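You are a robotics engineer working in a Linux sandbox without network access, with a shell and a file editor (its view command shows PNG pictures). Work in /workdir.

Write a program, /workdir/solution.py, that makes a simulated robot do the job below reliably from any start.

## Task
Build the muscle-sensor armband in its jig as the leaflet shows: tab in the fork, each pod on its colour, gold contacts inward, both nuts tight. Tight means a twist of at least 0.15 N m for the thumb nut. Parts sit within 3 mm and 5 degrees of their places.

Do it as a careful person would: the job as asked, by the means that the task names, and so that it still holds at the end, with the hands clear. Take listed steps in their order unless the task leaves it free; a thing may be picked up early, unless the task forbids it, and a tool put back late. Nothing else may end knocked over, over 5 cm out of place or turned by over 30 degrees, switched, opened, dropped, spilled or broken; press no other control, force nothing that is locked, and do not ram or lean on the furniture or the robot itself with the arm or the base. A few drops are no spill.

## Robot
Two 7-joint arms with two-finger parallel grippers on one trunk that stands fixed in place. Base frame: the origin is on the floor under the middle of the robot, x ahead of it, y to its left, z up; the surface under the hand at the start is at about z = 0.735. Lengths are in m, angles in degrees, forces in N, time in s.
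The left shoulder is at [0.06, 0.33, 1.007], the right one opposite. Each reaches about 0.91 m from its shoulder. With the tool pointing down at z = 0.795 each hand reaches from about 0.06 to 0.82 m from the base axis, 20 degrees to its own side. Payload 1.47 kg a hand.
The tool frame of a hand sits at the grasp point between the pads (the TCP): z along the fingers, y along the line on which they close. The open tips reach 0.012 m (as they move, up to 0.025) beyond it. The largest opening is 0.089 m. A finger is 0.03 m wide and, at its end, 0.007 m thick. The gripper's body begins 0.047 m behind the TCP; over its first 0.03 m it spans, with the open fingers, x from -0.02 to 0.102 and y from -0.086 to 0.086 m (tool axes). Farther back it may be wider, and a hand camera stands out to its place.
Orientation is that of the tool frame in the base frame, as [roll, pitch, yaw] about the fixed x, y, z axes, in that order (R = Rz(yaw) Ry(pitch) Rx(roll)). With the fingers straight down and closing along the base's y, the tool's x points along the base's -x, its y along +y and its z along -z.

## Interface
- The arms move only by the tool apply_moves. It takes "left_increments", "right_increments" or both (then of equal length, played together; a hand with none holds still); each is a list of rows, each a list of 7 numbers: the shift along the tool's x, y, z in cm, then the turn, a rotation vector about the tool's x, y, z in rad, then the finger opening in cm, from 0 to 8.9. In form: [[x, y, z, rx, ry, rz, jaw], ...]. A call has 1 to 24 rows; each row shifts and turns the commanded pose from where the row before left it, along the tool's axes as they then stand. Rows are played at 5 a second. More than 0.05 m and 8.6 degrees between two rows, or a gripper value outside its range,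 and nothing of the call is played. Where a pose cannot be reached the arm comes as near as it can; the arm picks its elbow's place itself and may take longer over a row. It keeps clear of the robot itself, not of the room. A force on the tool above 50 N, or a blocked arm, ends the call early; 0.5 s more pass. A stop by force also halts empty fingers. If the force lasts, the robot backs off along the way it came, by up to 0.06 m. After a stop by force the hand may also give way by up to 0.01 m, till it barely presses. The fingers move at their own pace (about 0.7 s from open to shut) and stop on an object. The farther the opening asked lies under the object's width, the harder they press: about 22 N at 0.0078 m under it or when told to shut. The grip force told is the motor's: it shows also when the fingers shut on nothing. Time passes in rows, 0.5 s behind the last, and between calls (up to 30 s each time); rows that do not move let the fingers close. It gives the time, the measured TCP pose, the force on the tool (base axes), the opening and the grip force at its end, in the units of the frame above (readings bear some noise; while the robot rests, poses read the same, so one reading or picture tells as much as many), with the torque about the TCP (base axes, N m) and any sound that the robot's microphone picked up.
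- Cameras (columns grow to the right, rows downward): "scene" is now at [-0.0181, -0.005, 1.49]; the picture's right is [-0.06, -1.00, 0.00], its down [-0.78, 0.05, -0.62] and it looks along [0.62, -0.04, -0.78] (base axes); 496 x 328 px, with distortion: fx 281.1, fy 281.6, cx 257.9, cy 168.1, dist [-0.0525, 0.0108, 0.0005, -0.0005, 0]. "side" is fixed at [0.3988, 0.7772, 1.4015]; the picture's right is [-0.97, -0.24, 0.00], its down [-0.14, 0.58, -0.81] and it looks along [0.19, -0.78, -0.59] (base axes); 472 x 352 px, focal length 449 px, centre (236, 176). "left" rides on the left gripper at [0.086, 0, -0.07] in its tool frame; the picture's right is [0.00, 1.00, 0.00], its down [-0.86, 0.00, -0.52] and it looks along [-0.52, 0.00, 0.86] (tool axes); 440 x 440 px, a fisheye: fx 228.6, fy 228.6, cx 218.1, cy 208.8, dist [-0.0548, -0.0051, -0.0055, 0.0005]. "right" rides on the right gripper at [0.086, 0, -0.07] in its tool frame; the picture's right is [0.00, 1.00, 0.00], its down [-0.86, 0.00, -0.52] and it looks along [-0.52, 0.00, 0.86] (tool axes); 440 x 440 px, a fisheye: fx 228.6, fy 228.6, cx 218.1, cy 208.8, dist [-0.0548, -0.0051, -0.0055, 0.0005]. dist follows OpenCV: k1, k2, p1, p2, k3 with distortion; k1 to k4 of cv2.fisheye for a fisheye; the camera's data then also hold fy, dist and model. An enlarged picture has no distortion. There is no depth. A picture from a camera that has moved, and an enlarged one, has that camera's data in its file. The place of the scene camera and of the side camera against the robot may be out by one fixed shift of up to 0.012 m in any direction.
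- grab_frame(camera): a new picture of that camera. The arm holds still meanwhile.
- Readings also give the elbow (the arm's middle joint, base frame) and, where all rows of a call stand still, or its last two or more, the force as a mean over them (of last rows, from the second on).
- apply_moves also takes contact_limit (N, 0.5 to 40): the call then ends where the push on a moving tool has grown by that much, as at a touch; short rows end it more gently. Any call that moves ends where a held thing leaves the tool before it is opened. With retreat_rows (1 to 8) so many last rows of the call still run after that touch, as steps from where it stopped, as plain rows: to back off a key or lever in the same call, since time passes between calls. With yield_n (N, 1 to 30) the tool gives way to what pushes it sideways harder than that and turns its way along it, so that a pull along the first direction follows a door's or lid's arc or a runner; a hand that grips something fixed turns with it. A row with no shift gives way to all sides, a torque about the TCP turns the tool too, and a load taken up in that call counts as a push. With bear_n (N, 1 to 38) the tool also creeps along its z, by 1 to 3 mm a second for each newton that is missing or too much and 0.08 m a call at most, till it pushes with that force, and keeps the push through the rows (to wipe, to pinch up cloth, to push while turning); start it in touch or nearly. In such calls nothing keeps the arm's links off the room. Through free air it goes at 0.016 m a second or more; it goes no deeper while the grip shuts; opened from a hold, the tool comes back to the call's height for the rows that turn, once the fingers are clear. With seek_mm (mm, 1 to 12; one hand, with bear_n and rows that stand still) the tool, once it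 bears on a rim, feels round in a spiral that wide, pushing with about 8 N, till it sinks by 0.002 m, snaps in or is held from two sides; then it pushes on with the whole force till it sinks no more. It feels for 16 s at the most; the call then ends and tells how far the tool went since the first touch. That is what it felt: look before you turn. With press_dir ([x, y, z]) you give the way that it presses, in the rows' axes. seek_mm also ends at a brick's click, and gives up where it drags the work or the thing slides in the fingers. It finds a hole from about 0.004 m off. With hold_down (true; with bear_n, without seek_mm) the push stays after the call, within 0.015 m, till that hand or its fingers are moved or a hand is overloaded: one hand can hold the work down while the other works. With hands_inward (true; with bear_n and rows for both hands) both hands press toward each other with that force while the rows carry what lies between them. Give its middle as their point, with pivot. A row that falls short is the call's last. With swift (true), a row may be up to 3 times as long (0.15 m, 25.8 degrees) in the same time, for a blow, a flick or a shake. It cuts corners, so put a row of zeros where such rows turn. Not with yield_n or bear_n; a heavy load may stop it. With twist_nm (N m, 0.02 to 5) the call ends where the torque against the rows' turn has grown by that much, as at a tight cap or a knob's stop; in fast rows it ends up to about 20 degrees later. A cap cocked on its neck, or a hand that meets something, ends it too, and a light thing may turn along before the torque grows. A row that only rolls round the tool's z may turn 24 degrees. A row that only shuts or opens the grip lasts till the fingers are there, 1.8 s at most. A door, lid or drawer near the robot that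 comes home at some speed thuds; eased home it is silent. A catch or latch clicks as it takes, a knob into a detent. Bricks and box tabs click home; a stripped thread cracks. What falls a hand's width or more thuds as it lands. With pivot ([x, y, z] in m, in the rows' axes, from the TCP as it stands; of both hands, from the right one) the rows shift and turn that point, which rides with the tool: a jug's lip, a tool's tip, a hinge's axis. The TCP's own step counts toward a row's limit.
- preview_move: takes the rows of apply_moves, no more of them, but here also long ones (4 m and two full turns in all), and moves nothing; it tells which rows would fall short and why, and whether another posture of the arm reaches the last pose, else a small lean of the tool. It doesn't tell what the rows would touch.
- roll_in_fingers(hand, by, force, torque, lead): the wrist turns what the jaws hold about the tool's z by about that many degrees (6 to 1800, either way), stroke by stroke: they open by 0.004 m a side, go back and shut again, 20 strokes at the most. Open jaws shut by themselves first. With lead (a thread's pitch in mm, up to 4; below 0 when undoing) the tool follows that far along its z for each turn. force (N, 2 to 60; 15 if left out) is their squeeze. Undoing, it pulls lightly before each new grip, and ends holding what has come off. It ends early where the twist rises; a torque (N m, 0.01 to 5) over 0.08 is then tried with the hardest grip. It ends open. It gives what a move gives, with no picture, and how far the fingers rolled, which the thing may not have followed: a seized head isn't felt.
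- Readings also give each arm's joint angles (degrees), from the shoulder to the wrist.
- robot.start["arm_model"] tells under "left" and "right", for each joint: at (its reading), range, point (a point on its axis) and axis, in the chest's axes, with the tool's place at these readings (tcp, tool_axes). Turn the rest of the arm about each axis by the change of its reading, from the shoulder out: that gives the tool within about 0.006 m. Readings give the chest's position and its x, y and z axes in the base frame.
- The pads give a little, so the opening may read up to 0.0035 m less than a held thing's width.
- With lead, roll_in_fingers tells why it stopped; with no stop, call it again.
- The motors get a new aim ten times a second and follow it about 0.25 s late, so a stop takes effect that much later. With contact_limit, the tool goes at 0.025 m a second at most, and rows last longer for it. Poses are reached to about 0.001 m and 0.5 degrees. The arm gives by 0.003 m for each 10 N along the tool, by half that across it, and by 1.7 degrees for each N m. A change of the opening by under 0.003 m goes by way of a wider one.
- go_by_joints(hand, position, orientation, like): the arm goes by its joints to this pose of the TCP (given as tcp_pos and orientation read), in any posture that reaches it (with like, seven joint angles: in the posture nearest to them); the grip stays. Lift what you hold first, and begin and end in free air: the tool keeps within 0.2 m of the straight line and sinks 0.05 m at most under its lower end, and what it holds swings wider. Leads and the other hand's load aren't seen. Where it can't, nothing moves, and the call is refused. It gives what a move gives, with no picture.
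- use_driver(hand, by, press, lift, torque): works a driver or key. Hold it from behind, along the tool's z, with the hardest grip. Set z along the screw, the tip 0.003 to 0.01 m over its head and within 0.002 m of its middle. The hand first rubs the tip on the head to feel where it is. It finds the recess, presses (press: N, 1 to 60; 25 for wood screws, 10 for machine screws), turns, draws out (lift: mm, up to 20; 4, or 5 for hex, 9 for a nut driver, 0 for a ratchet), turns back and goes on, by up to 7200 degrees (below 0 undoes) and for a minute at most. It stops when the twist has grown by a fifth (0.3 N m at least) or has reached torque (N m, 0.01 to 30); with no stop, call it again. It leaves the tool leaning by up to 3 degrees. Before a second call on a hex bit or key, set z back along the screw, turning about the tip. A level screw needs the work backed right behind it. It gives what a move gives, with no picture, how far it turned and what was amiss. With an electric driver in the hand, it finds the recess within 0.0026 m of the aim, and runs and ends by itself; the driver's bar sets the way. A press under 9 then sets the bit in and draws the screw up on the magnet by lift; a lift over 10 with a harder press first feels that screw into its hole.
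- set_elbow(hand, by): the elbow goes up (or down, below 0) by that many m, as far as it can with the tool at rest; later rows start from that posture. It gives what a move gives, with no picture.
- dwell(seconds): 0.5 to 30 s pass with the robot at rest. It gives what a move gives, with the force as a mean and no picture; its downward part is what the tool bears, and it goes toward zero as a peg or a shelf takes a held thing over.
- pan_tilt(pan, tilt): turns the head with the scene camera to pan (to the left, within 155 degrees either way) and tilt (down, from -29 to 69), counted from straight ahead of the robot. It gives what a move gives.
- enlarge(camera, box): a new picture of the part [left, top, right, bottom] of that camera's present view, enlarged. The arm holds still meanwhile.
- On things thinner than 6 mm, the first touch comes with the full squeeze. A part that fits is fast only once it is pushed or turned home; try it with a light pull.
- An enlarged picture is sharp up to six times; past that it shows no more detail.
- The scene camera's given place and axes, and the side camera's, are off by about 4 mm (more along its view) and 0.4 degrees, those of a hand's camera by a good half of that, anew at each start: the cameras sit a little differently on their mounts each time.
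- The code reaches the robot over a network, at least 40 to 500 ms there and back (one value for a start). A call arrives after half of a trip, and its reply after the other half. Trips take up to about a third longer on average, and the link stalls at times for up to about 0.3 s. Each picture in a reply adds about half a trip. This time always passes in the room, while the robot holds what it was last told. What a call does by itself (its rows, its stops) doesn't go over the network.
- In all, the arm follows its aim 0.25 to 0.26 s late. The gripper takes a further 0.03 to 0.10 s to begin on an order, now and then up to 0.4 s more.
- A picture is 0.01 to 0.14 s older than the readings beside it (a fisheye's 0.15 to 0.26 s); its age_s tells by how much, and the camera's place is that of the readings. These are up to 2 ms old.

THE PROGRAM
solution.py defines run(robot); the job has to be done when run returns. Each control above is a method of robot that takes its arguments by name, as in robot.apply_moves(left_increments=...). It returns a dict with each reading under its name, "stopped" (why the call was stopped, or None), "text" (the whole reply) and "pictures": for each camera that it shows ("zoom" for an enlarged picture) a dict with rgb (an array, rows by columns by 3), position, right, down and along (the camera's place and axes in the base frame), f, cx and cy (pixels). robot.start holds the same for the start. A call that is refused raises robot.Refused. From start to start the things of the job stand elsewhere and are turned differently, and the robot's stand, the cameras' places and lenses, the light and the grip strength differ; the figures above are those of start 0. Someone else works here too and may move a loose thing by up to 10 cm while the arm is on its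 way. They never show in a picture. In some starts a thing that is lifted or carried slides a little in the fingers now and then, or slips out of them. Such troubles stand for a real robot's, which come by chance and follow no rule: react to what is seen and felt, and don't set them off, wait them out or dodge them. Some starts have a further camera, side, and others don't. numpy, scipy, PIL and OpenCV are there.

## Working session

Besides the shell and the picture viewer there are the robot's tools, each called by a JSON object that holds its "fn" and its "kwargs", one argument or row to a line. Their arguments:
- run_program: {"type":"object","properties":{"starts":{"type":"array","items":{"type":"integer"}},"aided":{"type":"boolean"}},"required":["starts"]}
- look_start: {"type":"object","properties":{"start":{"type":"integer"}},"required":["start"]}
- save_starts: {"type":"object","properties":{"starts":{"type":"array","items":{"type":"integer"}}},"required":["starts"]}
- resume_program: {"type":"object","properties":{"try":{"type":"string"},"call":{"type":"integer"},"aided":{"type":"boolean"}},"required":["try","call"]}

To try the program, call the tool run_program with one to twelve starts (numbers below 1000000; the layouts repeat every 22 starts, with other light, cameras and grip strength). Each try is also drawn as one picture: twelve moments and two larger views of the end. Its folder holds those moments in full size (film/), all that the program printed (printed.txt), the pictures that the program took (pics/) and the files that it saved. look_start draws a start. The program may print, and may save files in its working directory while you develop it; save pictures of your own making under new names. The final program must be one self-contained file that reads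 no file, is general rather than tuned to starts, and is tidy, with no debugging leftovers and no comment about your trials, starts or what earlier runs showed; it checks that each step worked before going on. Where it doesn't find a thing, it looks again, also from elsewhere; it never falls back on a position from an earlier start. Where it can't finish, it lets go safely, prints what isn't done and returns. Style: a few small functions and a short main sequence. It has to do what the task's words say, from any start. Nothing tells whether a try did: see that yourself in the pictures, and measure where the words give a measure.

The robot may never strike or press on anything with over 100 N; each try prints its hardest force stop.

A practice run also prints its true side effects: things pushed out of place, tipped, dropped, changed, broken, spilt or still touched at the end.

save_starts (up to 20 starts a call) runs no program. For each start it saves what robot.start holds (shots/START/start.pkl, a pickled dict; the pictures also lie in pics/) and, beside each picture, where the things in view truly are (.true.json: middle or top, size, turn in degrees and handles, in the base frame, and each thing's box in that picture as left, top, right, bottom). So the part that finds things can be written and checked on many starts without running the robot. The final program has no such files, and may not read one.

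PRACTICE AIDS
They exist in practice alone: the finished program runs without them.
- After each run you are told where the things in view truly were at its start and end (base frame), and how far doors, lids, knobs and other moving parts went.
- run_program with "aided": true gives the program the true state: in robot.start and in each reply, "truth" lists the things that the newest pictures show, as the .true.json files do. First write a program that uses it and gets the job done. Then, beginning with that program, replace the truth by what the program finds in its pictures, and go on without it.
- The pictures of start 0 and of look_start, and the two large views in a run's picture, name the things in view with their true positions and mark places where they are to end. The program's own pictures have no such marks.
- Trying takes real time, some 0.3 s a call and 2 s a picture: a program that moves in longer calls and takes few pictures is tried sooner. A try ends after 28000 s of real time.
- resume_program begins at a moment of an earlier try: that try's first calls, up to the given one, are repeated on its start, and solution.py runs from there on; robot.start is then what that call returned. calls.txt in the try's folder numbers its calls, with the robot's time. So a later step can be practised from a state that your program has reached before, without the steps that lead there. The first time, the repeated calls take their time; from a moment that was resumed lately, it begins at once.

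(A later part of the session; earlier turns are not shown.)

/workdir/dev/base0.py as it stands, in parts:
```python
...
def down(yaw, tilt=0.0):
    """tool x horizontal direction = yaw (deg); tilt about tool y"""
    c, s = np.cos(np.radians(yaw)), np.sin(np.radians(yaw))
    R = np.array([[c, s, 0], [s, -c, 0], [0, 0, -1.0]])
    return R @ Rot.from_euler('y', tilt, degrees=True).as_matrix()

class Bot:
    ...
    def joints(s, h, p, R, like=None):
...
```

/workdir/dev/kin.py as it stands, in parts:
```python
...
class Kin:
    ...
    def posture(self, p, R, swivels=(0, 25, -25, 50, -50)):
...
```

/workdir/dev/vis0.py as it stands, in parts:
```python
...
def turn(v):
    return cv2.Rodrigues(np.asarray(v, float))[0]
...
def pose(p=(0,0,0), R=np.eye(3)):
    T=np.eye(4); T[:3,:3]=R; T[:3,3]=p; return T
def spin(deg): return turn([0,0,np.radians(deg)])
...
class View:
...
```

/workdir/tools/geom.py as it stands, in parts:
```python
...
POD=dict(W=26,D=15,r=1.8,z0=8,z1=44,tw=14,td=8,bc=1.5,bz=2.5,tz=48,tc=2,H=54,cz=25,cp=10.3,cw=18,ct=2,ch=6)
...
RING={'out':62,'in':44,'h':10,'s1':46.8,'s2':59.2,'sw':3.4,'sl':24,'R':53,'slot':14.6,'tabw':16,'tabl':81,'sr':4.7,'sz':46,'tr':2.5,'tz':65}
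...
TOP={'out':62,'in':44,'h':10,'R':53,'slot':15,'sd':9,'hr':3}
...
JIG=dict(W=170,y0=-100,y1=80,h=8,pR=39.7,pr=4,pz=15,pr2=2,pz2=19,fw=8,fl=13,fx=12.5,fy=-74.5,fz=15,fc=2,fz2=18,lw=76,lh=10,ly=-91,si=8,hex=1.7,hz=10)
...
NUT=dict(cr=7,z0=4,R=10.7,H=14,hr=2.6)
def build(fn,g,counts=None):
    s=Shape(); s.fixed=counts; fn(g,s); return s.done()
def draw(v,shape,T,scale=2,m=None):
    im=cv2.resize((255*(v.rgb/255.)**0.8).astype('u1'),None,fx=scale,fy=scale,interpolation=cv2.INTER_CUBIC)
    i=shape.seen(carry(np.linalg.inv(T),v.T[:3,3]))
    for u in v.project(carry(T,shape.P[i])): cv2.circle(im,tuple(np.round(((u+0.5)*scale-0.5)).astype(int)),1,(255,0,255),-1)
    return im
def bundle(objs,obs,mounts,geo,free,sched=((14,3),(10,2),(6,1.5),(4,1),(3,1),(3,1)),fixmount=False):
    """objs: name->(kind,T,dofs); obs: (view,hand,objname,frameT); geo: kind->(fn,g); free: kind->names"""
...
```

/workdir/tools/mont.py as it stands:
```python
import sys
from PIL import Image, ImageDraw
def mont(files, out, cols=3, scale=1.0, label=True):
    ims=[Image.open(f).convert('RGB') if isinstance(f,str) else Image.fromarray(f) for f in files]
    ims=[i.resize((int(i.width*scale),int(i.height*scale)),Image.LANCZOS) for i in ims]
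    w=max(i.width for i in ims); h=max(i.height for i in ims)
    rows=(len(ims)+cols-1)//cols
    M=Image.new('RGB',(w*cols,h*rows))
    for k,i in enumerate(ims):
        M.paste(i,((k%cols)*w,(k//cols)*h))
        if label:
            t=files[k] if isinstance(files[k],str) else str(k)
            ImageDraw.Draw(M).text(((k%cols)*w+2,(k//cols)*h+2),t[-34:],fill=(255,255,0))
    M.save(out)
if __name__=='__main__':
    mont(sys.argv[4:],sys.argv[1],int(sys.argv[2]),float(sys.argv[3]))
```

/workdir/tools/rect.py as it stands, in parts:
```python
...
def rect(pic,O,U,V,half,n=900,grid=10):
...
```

View /workdir/v/a.png

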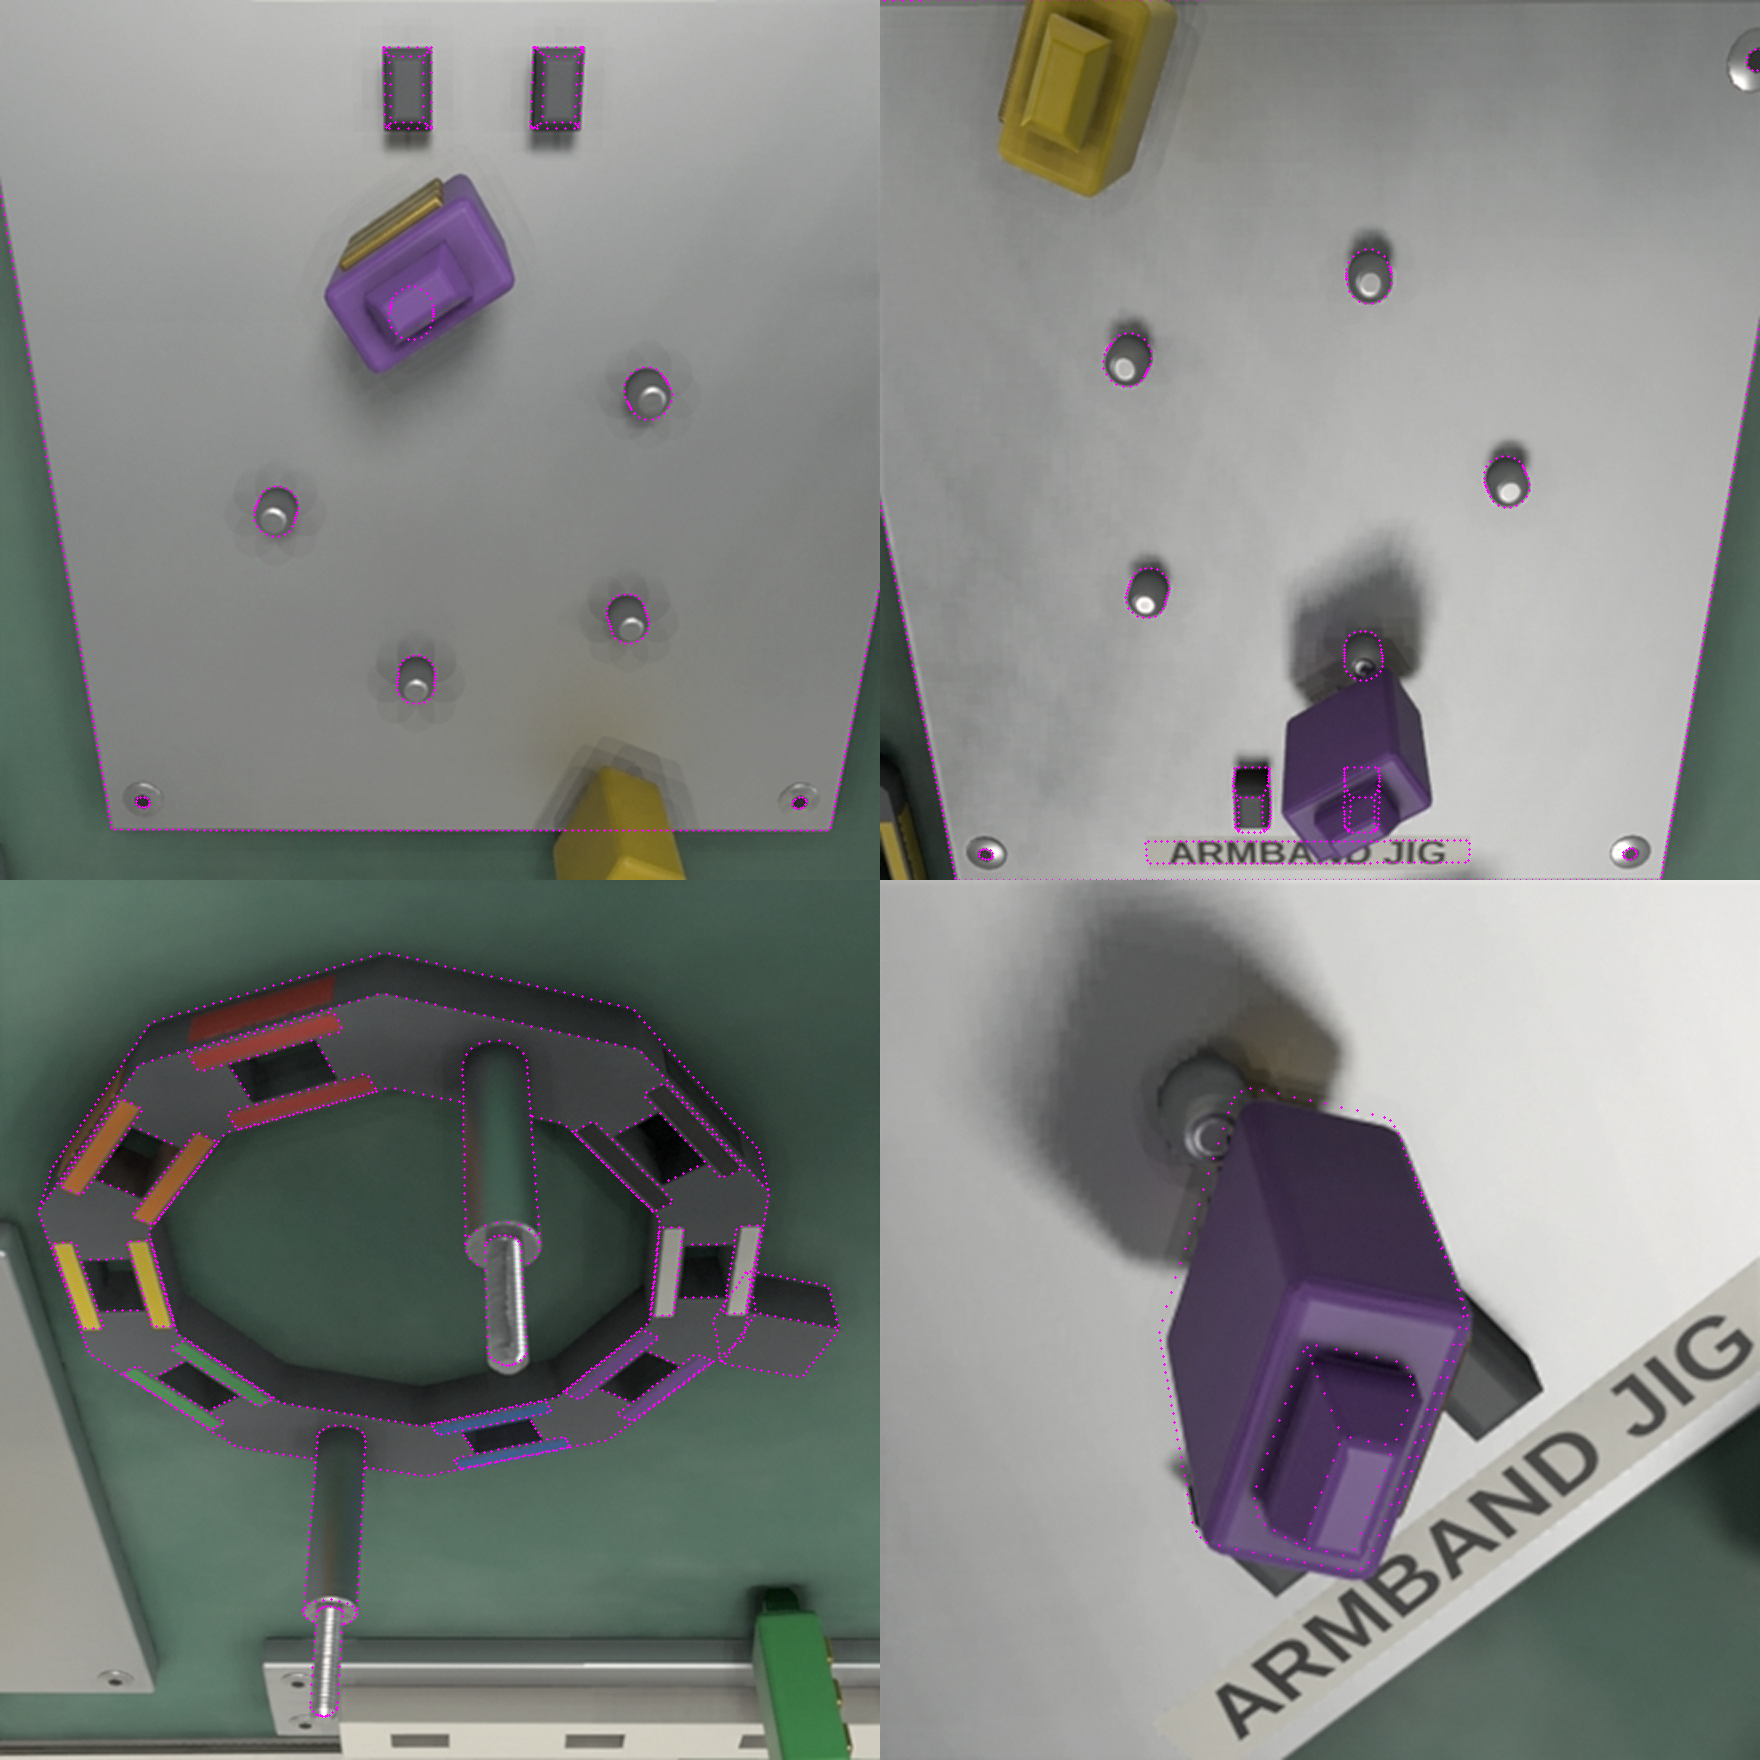

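```bash
cd /workdir; cat > tools/geom2.py <<'EOF'
import sys; sys.path.insert(0,'tools')
from geom import *
L=pickle.load(open('runs/004_start0/log.pkl','rb')); M=pickle.load(open('runs/005_start0/log.pkl','rb'))
I=np.eye(4); V=[View(e['pic']) for e in L]; U=[View(e['pic']) for e in M]
objs,mounts,_,_=pickle.load(open('v/g1.pkl','rb'))
RING.update(s1=46.3,s2=59.5,sw=4,sr=5,sz=46.5,tr=2.4); JIG.update(pR=39.7,pz=15,pz2=18,pr2=2.2,fl=12,fy=-73.7,fx=12.4,fc=1.5,fz2=18,lh=10,si=9)
geo=dict(pod=(pod,POD),ring=(ring,RING),jig=(jig,JIG),top=(top,TOP),nut=(nut,NUT))
pur=objs.pop('purple')
obs=[(V[i],'left','jig',I) for i in range(0,14,2)]+[(V[i],'left','ring',I) for i in range(14,22)]
S=((5,1),(4,1),(3,1),(3,1),(3,1))
bundle(objs,obs,mounts,geo,dict(ring=['s1','s2','sw','sl','slot','tabw','tabl','sr','sz','tr','tz','in'],jig=['W','y0','y1','pR','pr','pz','pr2','pz2','fw','fl','fx','fy','fz','fc','fz2','ly','si','hex','hz']),sched=S)
def F(e): return pose(*e['pose'])
for flip in (0,180):
    POD.update(W=26,D=15,r=1.8,z0=8,z1=45,tz=48.5,cz=25.5)
    o2=dict(purple=('pod',pur[1]@pose(R=spin(flip)),[0,1,5]))
    bundle(o2,[(V[i],'left','purple',I) for i in range(1,14,2)],mounts,geo,{},fixmount=True)
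    if flip==0: keep=o2['purple']
    print(flip)
o2=dict(purple=keep,held=('pod',pose([0,0.001,0.0594],turn([np.pi,0,0])@spin(180)),[0,1,2,3,4,5]))
ob=[(V[i],'left','purple',I) for i in range(1,14,2)]+[(U[i],'left','held',F(dict(pose=(np.array(p),down)))) for i,p,down in []]
def dn(yaw):
    c, s = np.cos(np.radians(yaw)), np.sin(np.radians(yaw)); return np.array([[c, s, 0], [s, -c, 0], [0, 0, -1.0]])
fr={5:pose([0.4502,-0.0996,0.9499],turn(np.radians([.12,-.07,.2]))@dn(285)),7:pose([0.4508,-0.0996,0.9498],turn(np.radians([-.04,.14,-.2]))@dn(330)),8:pose([0.4508,-0.0995,0.9503],turn(np.radians([-.12,.07,-.1]))@dn(375)),10:pose([0.4504,-0.0996,0.9505],turn(np.radians([-.05,.19,-.1]))@dn(465))}
ob+=[(U[i],'left','held',fr[i]) for i in fr]
bundle(o2,ob,mounts,geo,{},fixmount=True)
bundle(o2,ob,mounts,geo,dict(pod=list(POD)),fixmount=True,sched=((10,1.5),(8,1.5),(6,1.5),(5,1),(4,1),(3,1),(3,1),(3,1)))
pickle.dump((objs,o2,mounts,RING,JIG,POD),open('v/g2.pkl','wb'))
sh=build(pod,POD)
mont([draw(V[i],sh,o2['purple'][1],1.5) for i in (3,7)]+[draw(U[i],sh,fr[i]@o2['held'][1],1.5) for i in fr],'v/a.png',3,1,False)
EOF
time python3 tools/geom2.py | grep -v median
```

```text
ring [559.901 156.449 735.   ] [  0.      0.    163.956]
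jig [655.042  -0.114 735.   ] [  0.      0.    -90.092]
left [ 0.179 -0.313 -0.317] [ 0.115 -0.275 -0.017]
ring {'s1': 46.14, 's2': 59.34, 'sw': 4.07, 'sl': 24.08, 'slot': 14.57, 'tabw': 15.89, 'tabl': 80.84, 'sr': 4.94, 'sz': 46.53, 'tr': 2.39, 'tz': 65.54, 'in': 44.03}
jig {'W': 169.02, 'y0': -99.64, 'y1': 79.65, 'pR': 39.57, 'pr': 4.0, 'pz': 15.14, 'pr2': 1.85, 'pz2': 18.04, 'fw': 7.75, 'fl': 11.73, 'fx': 12.35, 'fy': -73.54, 'fz': 14.91, 'fc': 1.21, 'fz2': 18.33, 'ly': -91.18, 'si': 8.75, 'hex': 1.62, 'hz': 9.41}
purple [606.079 -10.078 743.   ] [  0.      0.    -58.061]
left [ 0.179 -0.313 -0.317] [ 0.115 -0.275 -0.017]
0
purple [606.061 -10.072 743.   ] [  0.      0.    121.794]
left [ 0.179 -0.313 -0.317] [ 0.115 -0.275 -0.017]
180
purple [606.078 -10.077 743.   ] [  0.      0.    -58.079]
held [-0.563  1.589 58.757] [-178.967    0.166  179.318]
left [ 0.179 -0.313 -0.317] [ 0.115 -0.275 -0.017]
purple [606.019 -10.093 743.   ] [  0.     0.   -58.02]
held [-0.579  1.762 59.564] [-178.457    0.075  178.979]
left [ 0.179 -0.313 -0.317] [ 0.115 -0.275 -0.017]
pod {'W': 25.9, 'D': 14.95, 'r': 1.82, 'z0': 9.92, 'z1': 45.36, 'tw': 13.52, 'td': 8.0, 'bc': 2.05, 'bz': 3.19, 'tz': 49.69, 'tc': 1.6, 'H': 54.23, 'cz': 25.82, 'cp': 9.96, 'cw': 17.62, 'ct': 1.19, 'ch': 8.12}
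real	0m41.757s
user	0m42.902s
sys	0m0.710s
```

View /workdir/v/a.png

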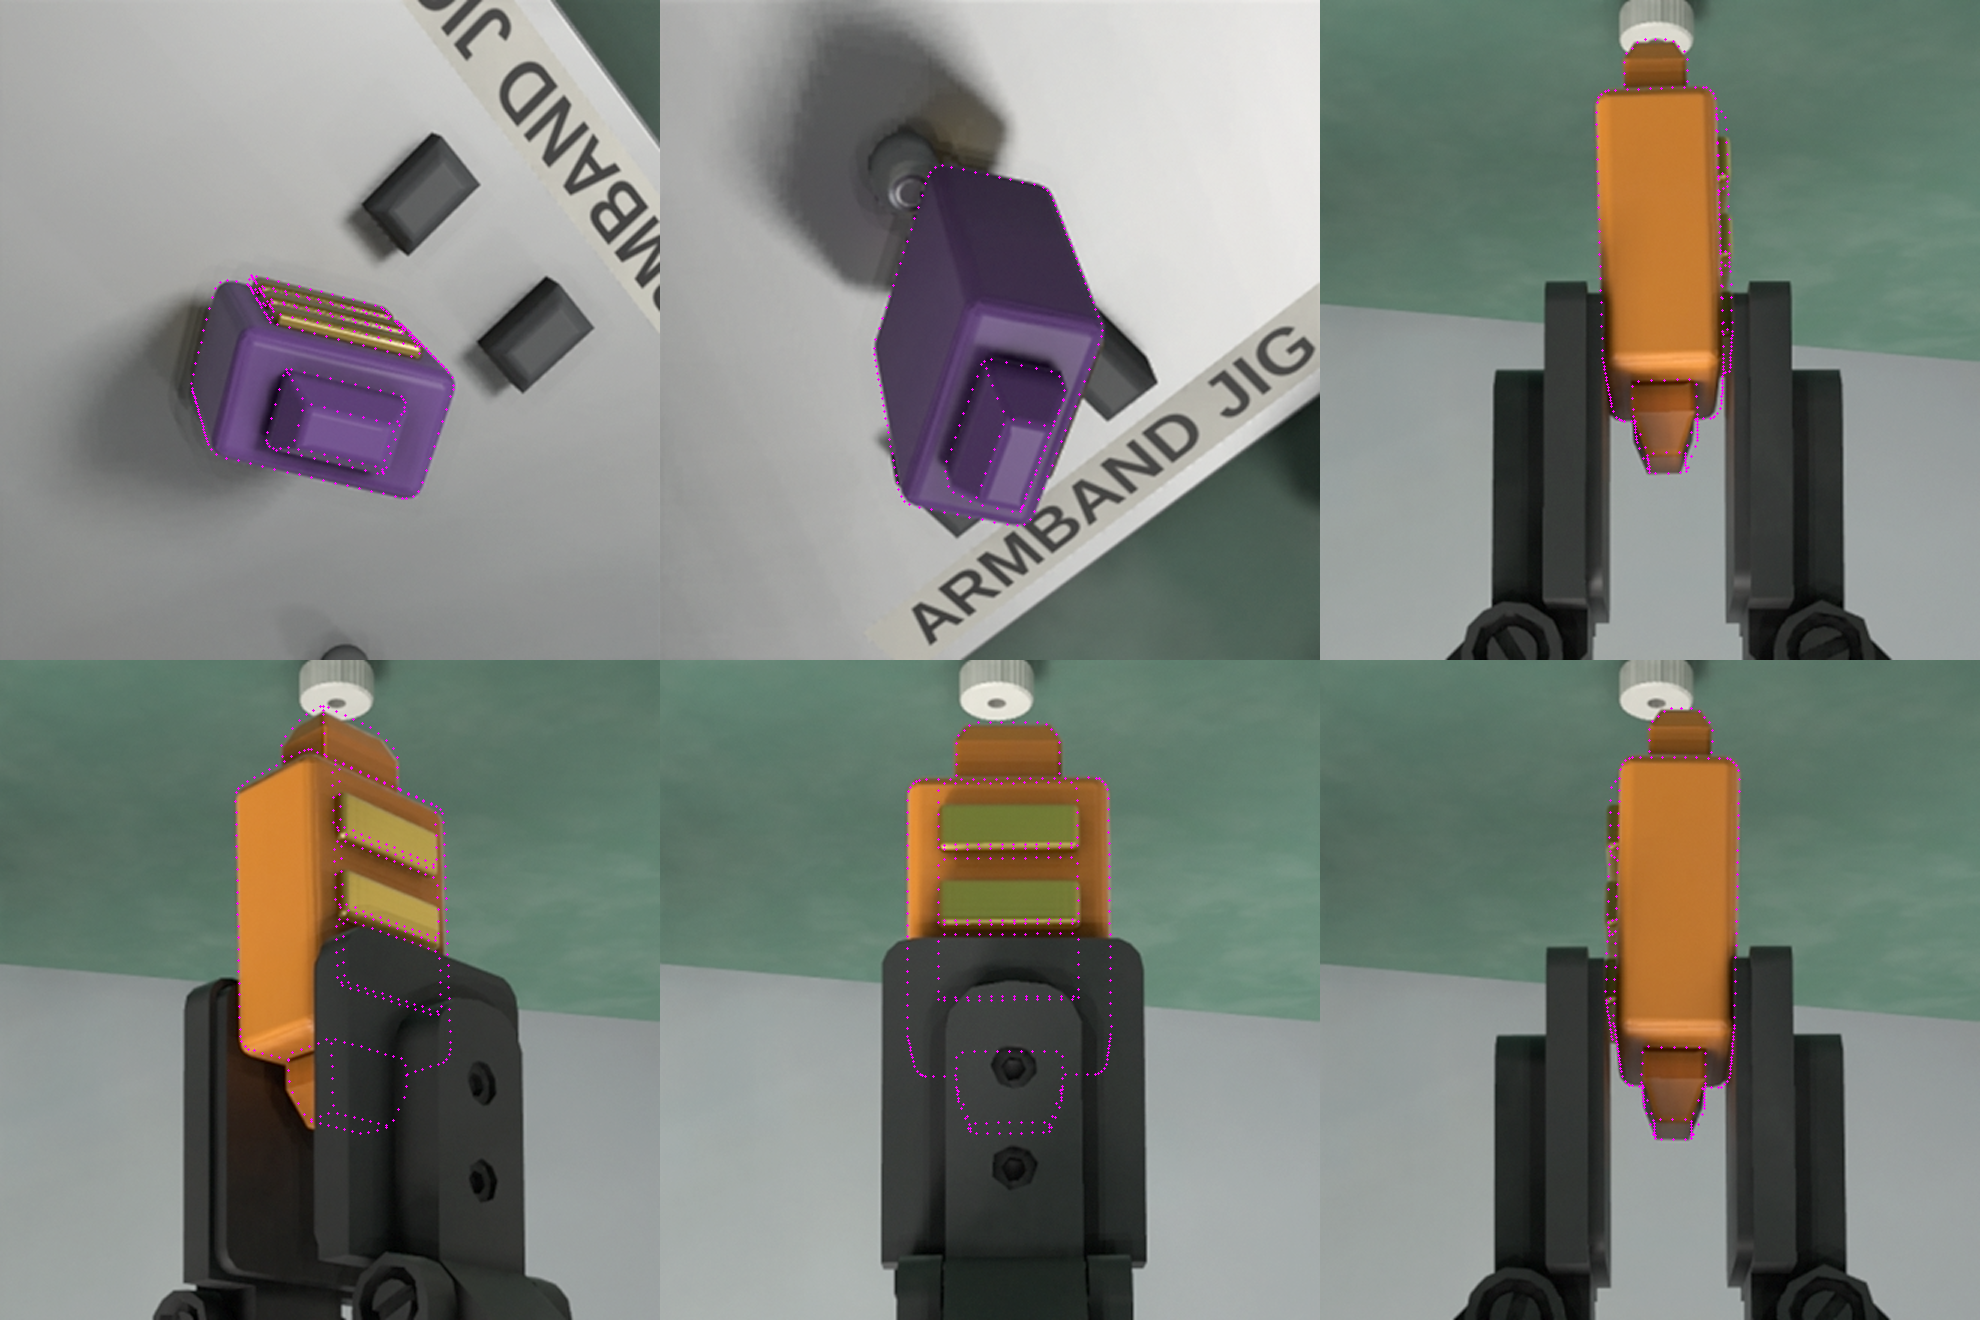

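```bash
cd /workdir; cat > tools/geom3.py <<'EOF'
import sys; sys.path.insert(0,'tools')
from geom import *
L=pickle.load(open('runs/004_start0/log.pkl','rb')); M=pickle.load(open('runs/005_start0/log.pkl','rb'))
I=np.eye(4); V=[View(e['pic']) for e in L]; U=[View(e['pic']) for e in M]
objs,o2,mounts,_,_,_=pickle.load(open('v/g2.pkl','rb'))
geo=dict(pod=(pod,POD),top=(top,TOP),nut=(nut,NUT))
POD.update(z0=9,z1=45,tz=48.5,cz=27,cp=10,ch=6,ct=1.8,bz=2.5,bc=1.5,tc=2,H=54)
def dn(yaw):
    c, s = np.cos(np.radians(yaw)), np.sin(np.radians(yaw)); return np.array([[c, s, 0], [s, -c, 0], [0, 0, -1.0]])
fr={5:pose([0.4502,-0.0996,0.9499],turn(np.radians([.12,-.07,.2]))@dn(285)),7:pose([0.4508,-0.0996,0.9498],turn(np.radians([-.04,.14,-.2]))@dn(330)),8:pose([0.4508,-0.0995,0.9503],turn(np.radians([-.12,.07,-.1]))@dn(375)),10:pose([0.4504,-0.0996,0.9505],turn(np.radians([-.05,.19,-.1]))@dn(465))}
ob=[(V[i],'left','purple',I) for i in range(1,14,2)]
for i in fr:
    o2[f'held{i}']=o2['held']; ob.append((U[i],'left',f'held{i}',fr[i]))
del o2['held']
bundle(o2,ob,mounts,geo,{},fixmount=True,sched=((8,1.5),(6,1.5),(5,1),(4,1)))
bundle(o2,ob,mounts,geo,dict(pod=[k for k in POD if k not in('H','W')]),fixmount=True,sched=((6,1.5),(5,1),(4,1),(3,1),(3,1),(3,1)))
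sh=build(pod,POD)
ims=[draw(V[i],sh,o2['purple'][1],1.5) for i in (7,)]+[draw(U[i],sh,fr[i]@o2[f'held{i}'][1],1.5) for i in (8,10)]
mounts=dict(right=I)
o3=dict(top=('top',pose([0.479,-0.154,0.735],spin(-2)),[0,1,2,3,4,5]),n1=('nut',pose([0.517,-0.354,0.735]),[0,1]),n2=('nut',pose([0.517,-0.354,0.735]),[0,1,2]))
ob=[(V[22],'right','top',I),(V[26],'right','n1',I),(V[27],'right','n2',I)]
bundle(o3,ob,mounts,geo,{},fixmount=True,sched=((30,4),(20,3),(8,1.5),(6,1.5),(5,1),(4,1)))
bundle(o3,ob,mounts,geo,dict(top=['in','R','slot','sd','hr'],nut=['cr','z0','R','hr']),fixmount=True,sched=((8,1.5),(6,1.5),(5,1),(4,1),(3,1)))
ims+=[draw(v,build(*geo[o3[o][0]]),o3[o][1],1.5) for v,h,o,F in ob]
mont(ims,'v/a.png',3,1,False)
EOF
time python3 tools/geom3.py | grep -v median
```

```text
purple [606.052 -10.071 743.   ] [  0.      0.    -57.948]
held5 [ 1.266  1.914 59.793] [-178.698    0.37  -179.883]
held7 [ 2.416  4.846 61.386] [-178.745   -0.129  179.655]
held8 [-0.527  4.048 59.811] [-178.683   -0.234  179.21 ]
held10 [-3.005  1.663 60.016] [-178.568   -0.278  179.42 ]
left [ 0.179 -0.313 -0.317] [ 0.115 -0.275 -0.017]
purple [606.014 -10.126 743.   ] [  0.      0.    -57.953]
held5 [ 1.395  2.006 60.349] [-178.628    0.028 -179.633]
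held7 [ 0.658  3.111 61.013] [-178.657   -0.106  179.995]
held8 [-0.552  3.312 60.312] [-178.668   -0.219  179.382]
held10 [-2.058  1.535 60.285] [-178.678   -0.081  179.816]
left [ 0.179 -0.313 -0.317] [ 0.115 -0.275 -0.017]
pod {'D': 15.0, 'r': 2.03, 'z0': 9.72, 'z1': 45.55, 'tw': 13.55, 'td': 7.98, 'bc': 1.8, 'bz': 3.15, 'tz': 49.67, 'tc': 1.56, 'cz': 27.69, 'cp': 10.0, 'cw': 18.05, 'ct': 1.34, 'ch': 5.77}
top [ 479.405 -153.55   735.018] [ 0.113  0.034 -2.073]
n1 [ 517.364 -353.675  735.   ] [0. 0. 0.]
n2 [ 512.46  -354.068  737.575] [0. 0. 0.]
right [0. 0. 0.] [0. 0. 0.]
top [ 479.352 -153.541  735.155] [ 0.07   0.039 -2.102]
n1 [ 517.327 -353.791  735.   ] [0. 0. 0.]
n2 [ 516.897 -354.054  735.756] [0. 0. 0.]
right [0. 0. 0.] [0. 0. 0.]
top {'in': 43.92, 'R': 53.0, 'slot': 14.49, 'sd': 8.5, 'hr': 3.11}
nut {'cr': 8.24, 'z0': 3.65, 'R': 10.94, 'hr': 2.69}
real	0m12.167s
user	0m13.494s
sys	0m0.488s
```

View /workdir/v/a.png

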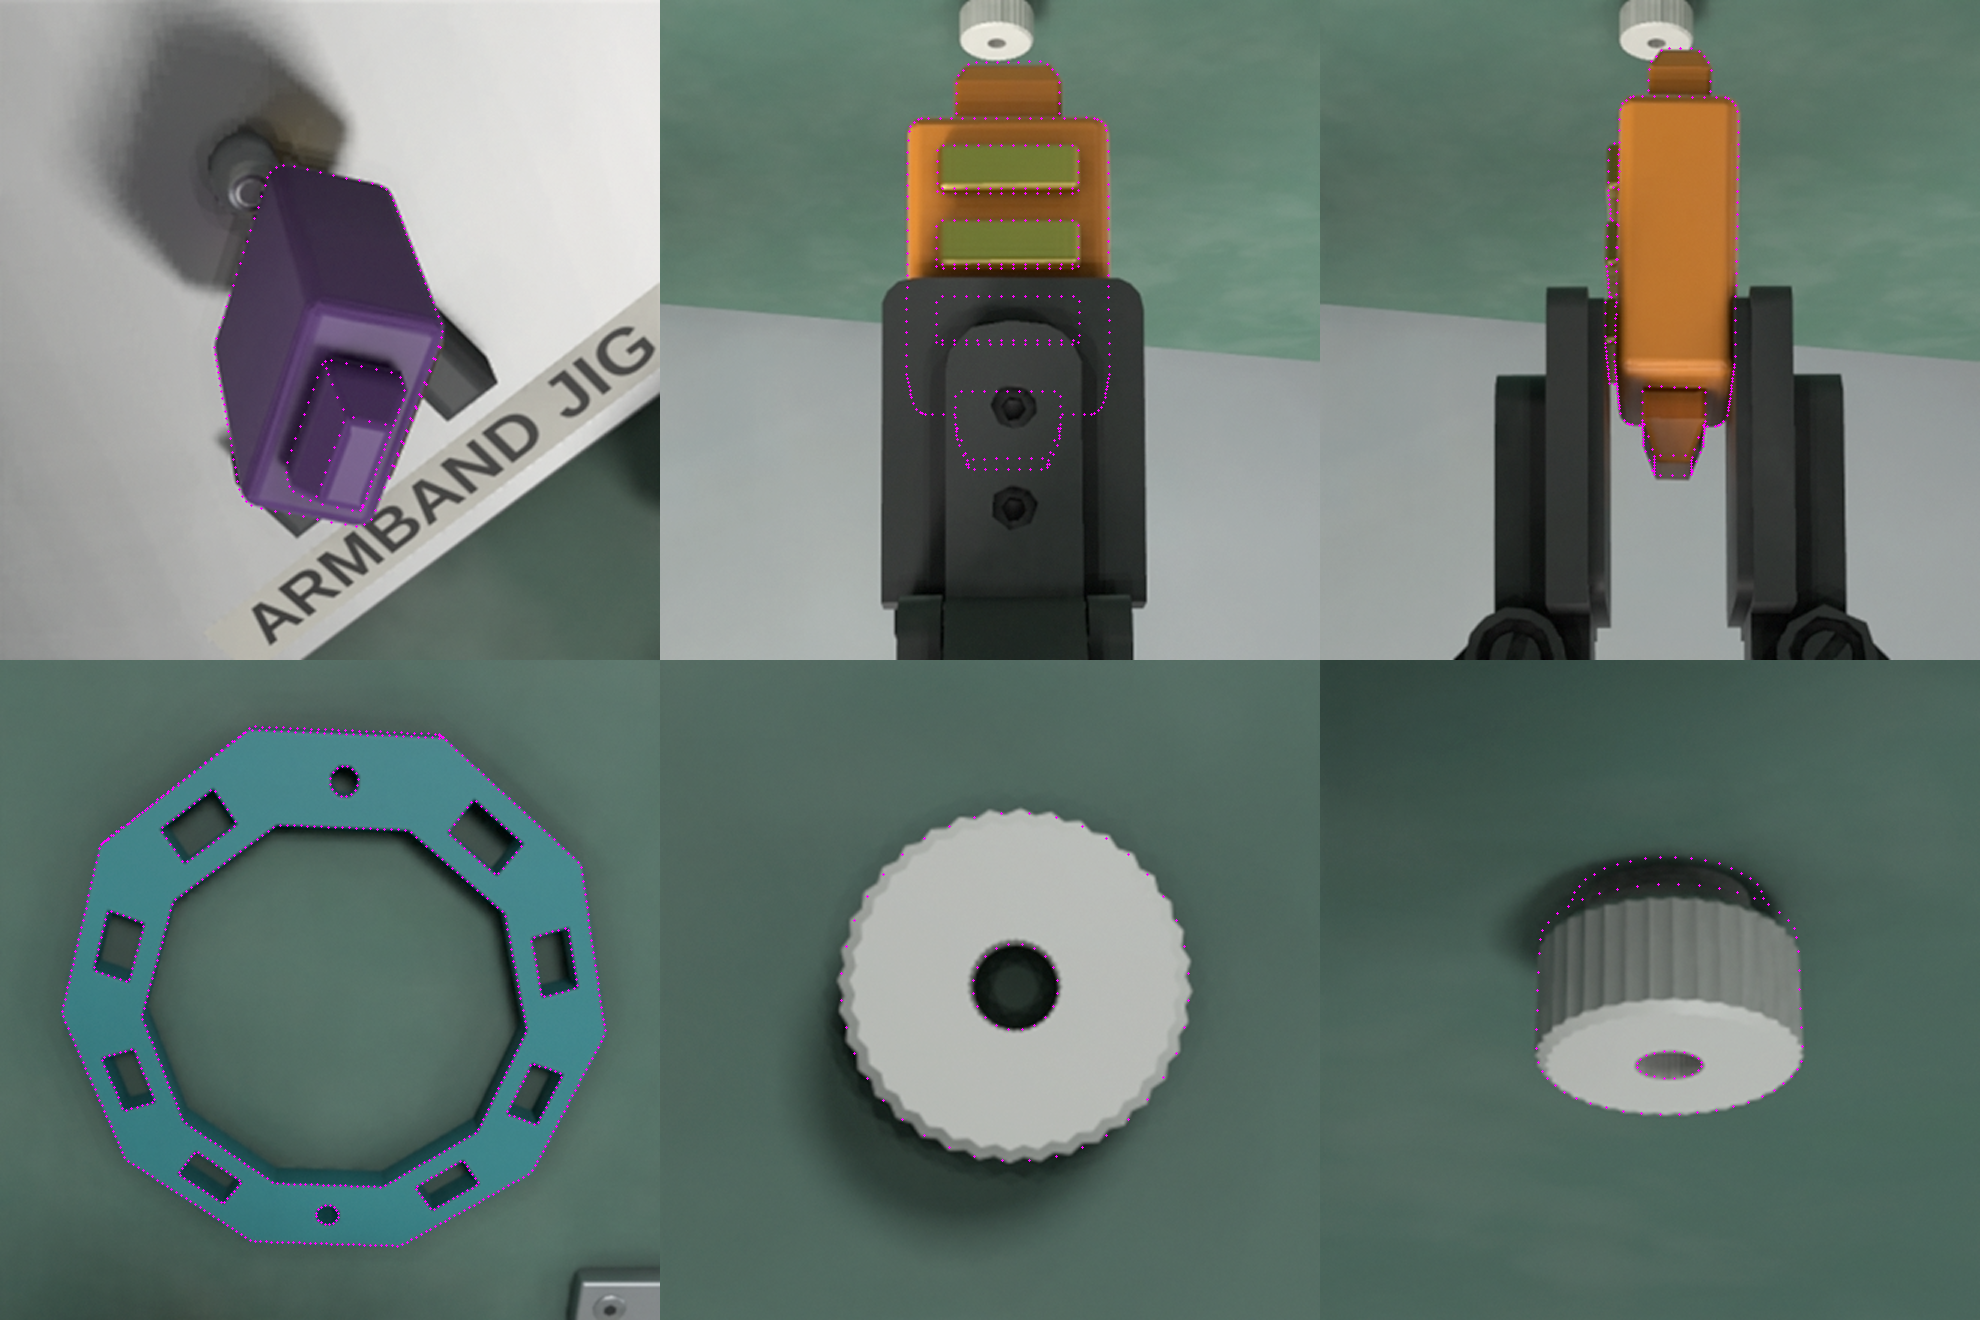

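```bash
cd /workdir; cat > tools/r2.py <<'EOF'
import sys; sys.path.insert(0,'tools')
from rect import *
M=pickle.load(open('runs/005_start0/log.pkl','rb'))
c,s=np.cos(np.radians(15)),np.sin(np.radians(15))
ims=[rect(M[i]['pic'],[0.4505,-0.0995,0.95],[c,s,0],[0,0,1],0.11,n=800,grid=10) for i in (6,9)]
mont(ims,'v/a.png',2,1,False)
EOF
python3 tools/r2.py
cat dev/base0.py dev/kin.py > solution.py; cat >> solution.py <<'EOF'
def run(robot):
    b = Bot(robot)
    K={h:Kin(robot.start,h) for h in ('left','right')}
    def go(h,p,R):
        p=np.array(p,float); q=K[h].posture(p,R)
        return b.joints(h,p,R,[float(x) for x in np.degrees(q)])
    t0=time.time()
    go('left',[0.30,0.45,1.02],down(220))
    go('right',[0.30,-0.40,1.02],down(140))
    r=robot.pan_tilt(pan=6,tilt=49)
    out={'start':robot.start,'tiles':[]}
    pic=robot.grab_frame(camera='scene')['pictures']['scene']; out['scene']=pic
    f=pic['f']; w=496/1000*f; h=324/1000*f
    for j in (-0.5,0.5):
        for i in (-1,0,1):
            cx=pic['cx']+i*w*0.85; cy=pic['cy']+j*h*0.8
            t=time.time()
            z=robot.enlarge(camera='scene',box=[int(cx-w/2),int(cy-h/2),int(cx+w/2),int(cy+h/2)])['pictures']['zoom']; out['tiles'].append(z)
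            print(z['f'],z['cx'],z['cy'],z['rgb'].shape,time.time()-t)
    pickle.dump(out,open('tiles.pkl','wb'))
    print('real',time.time()-t0,time.time())
EOF
```

```text
(no output)
```

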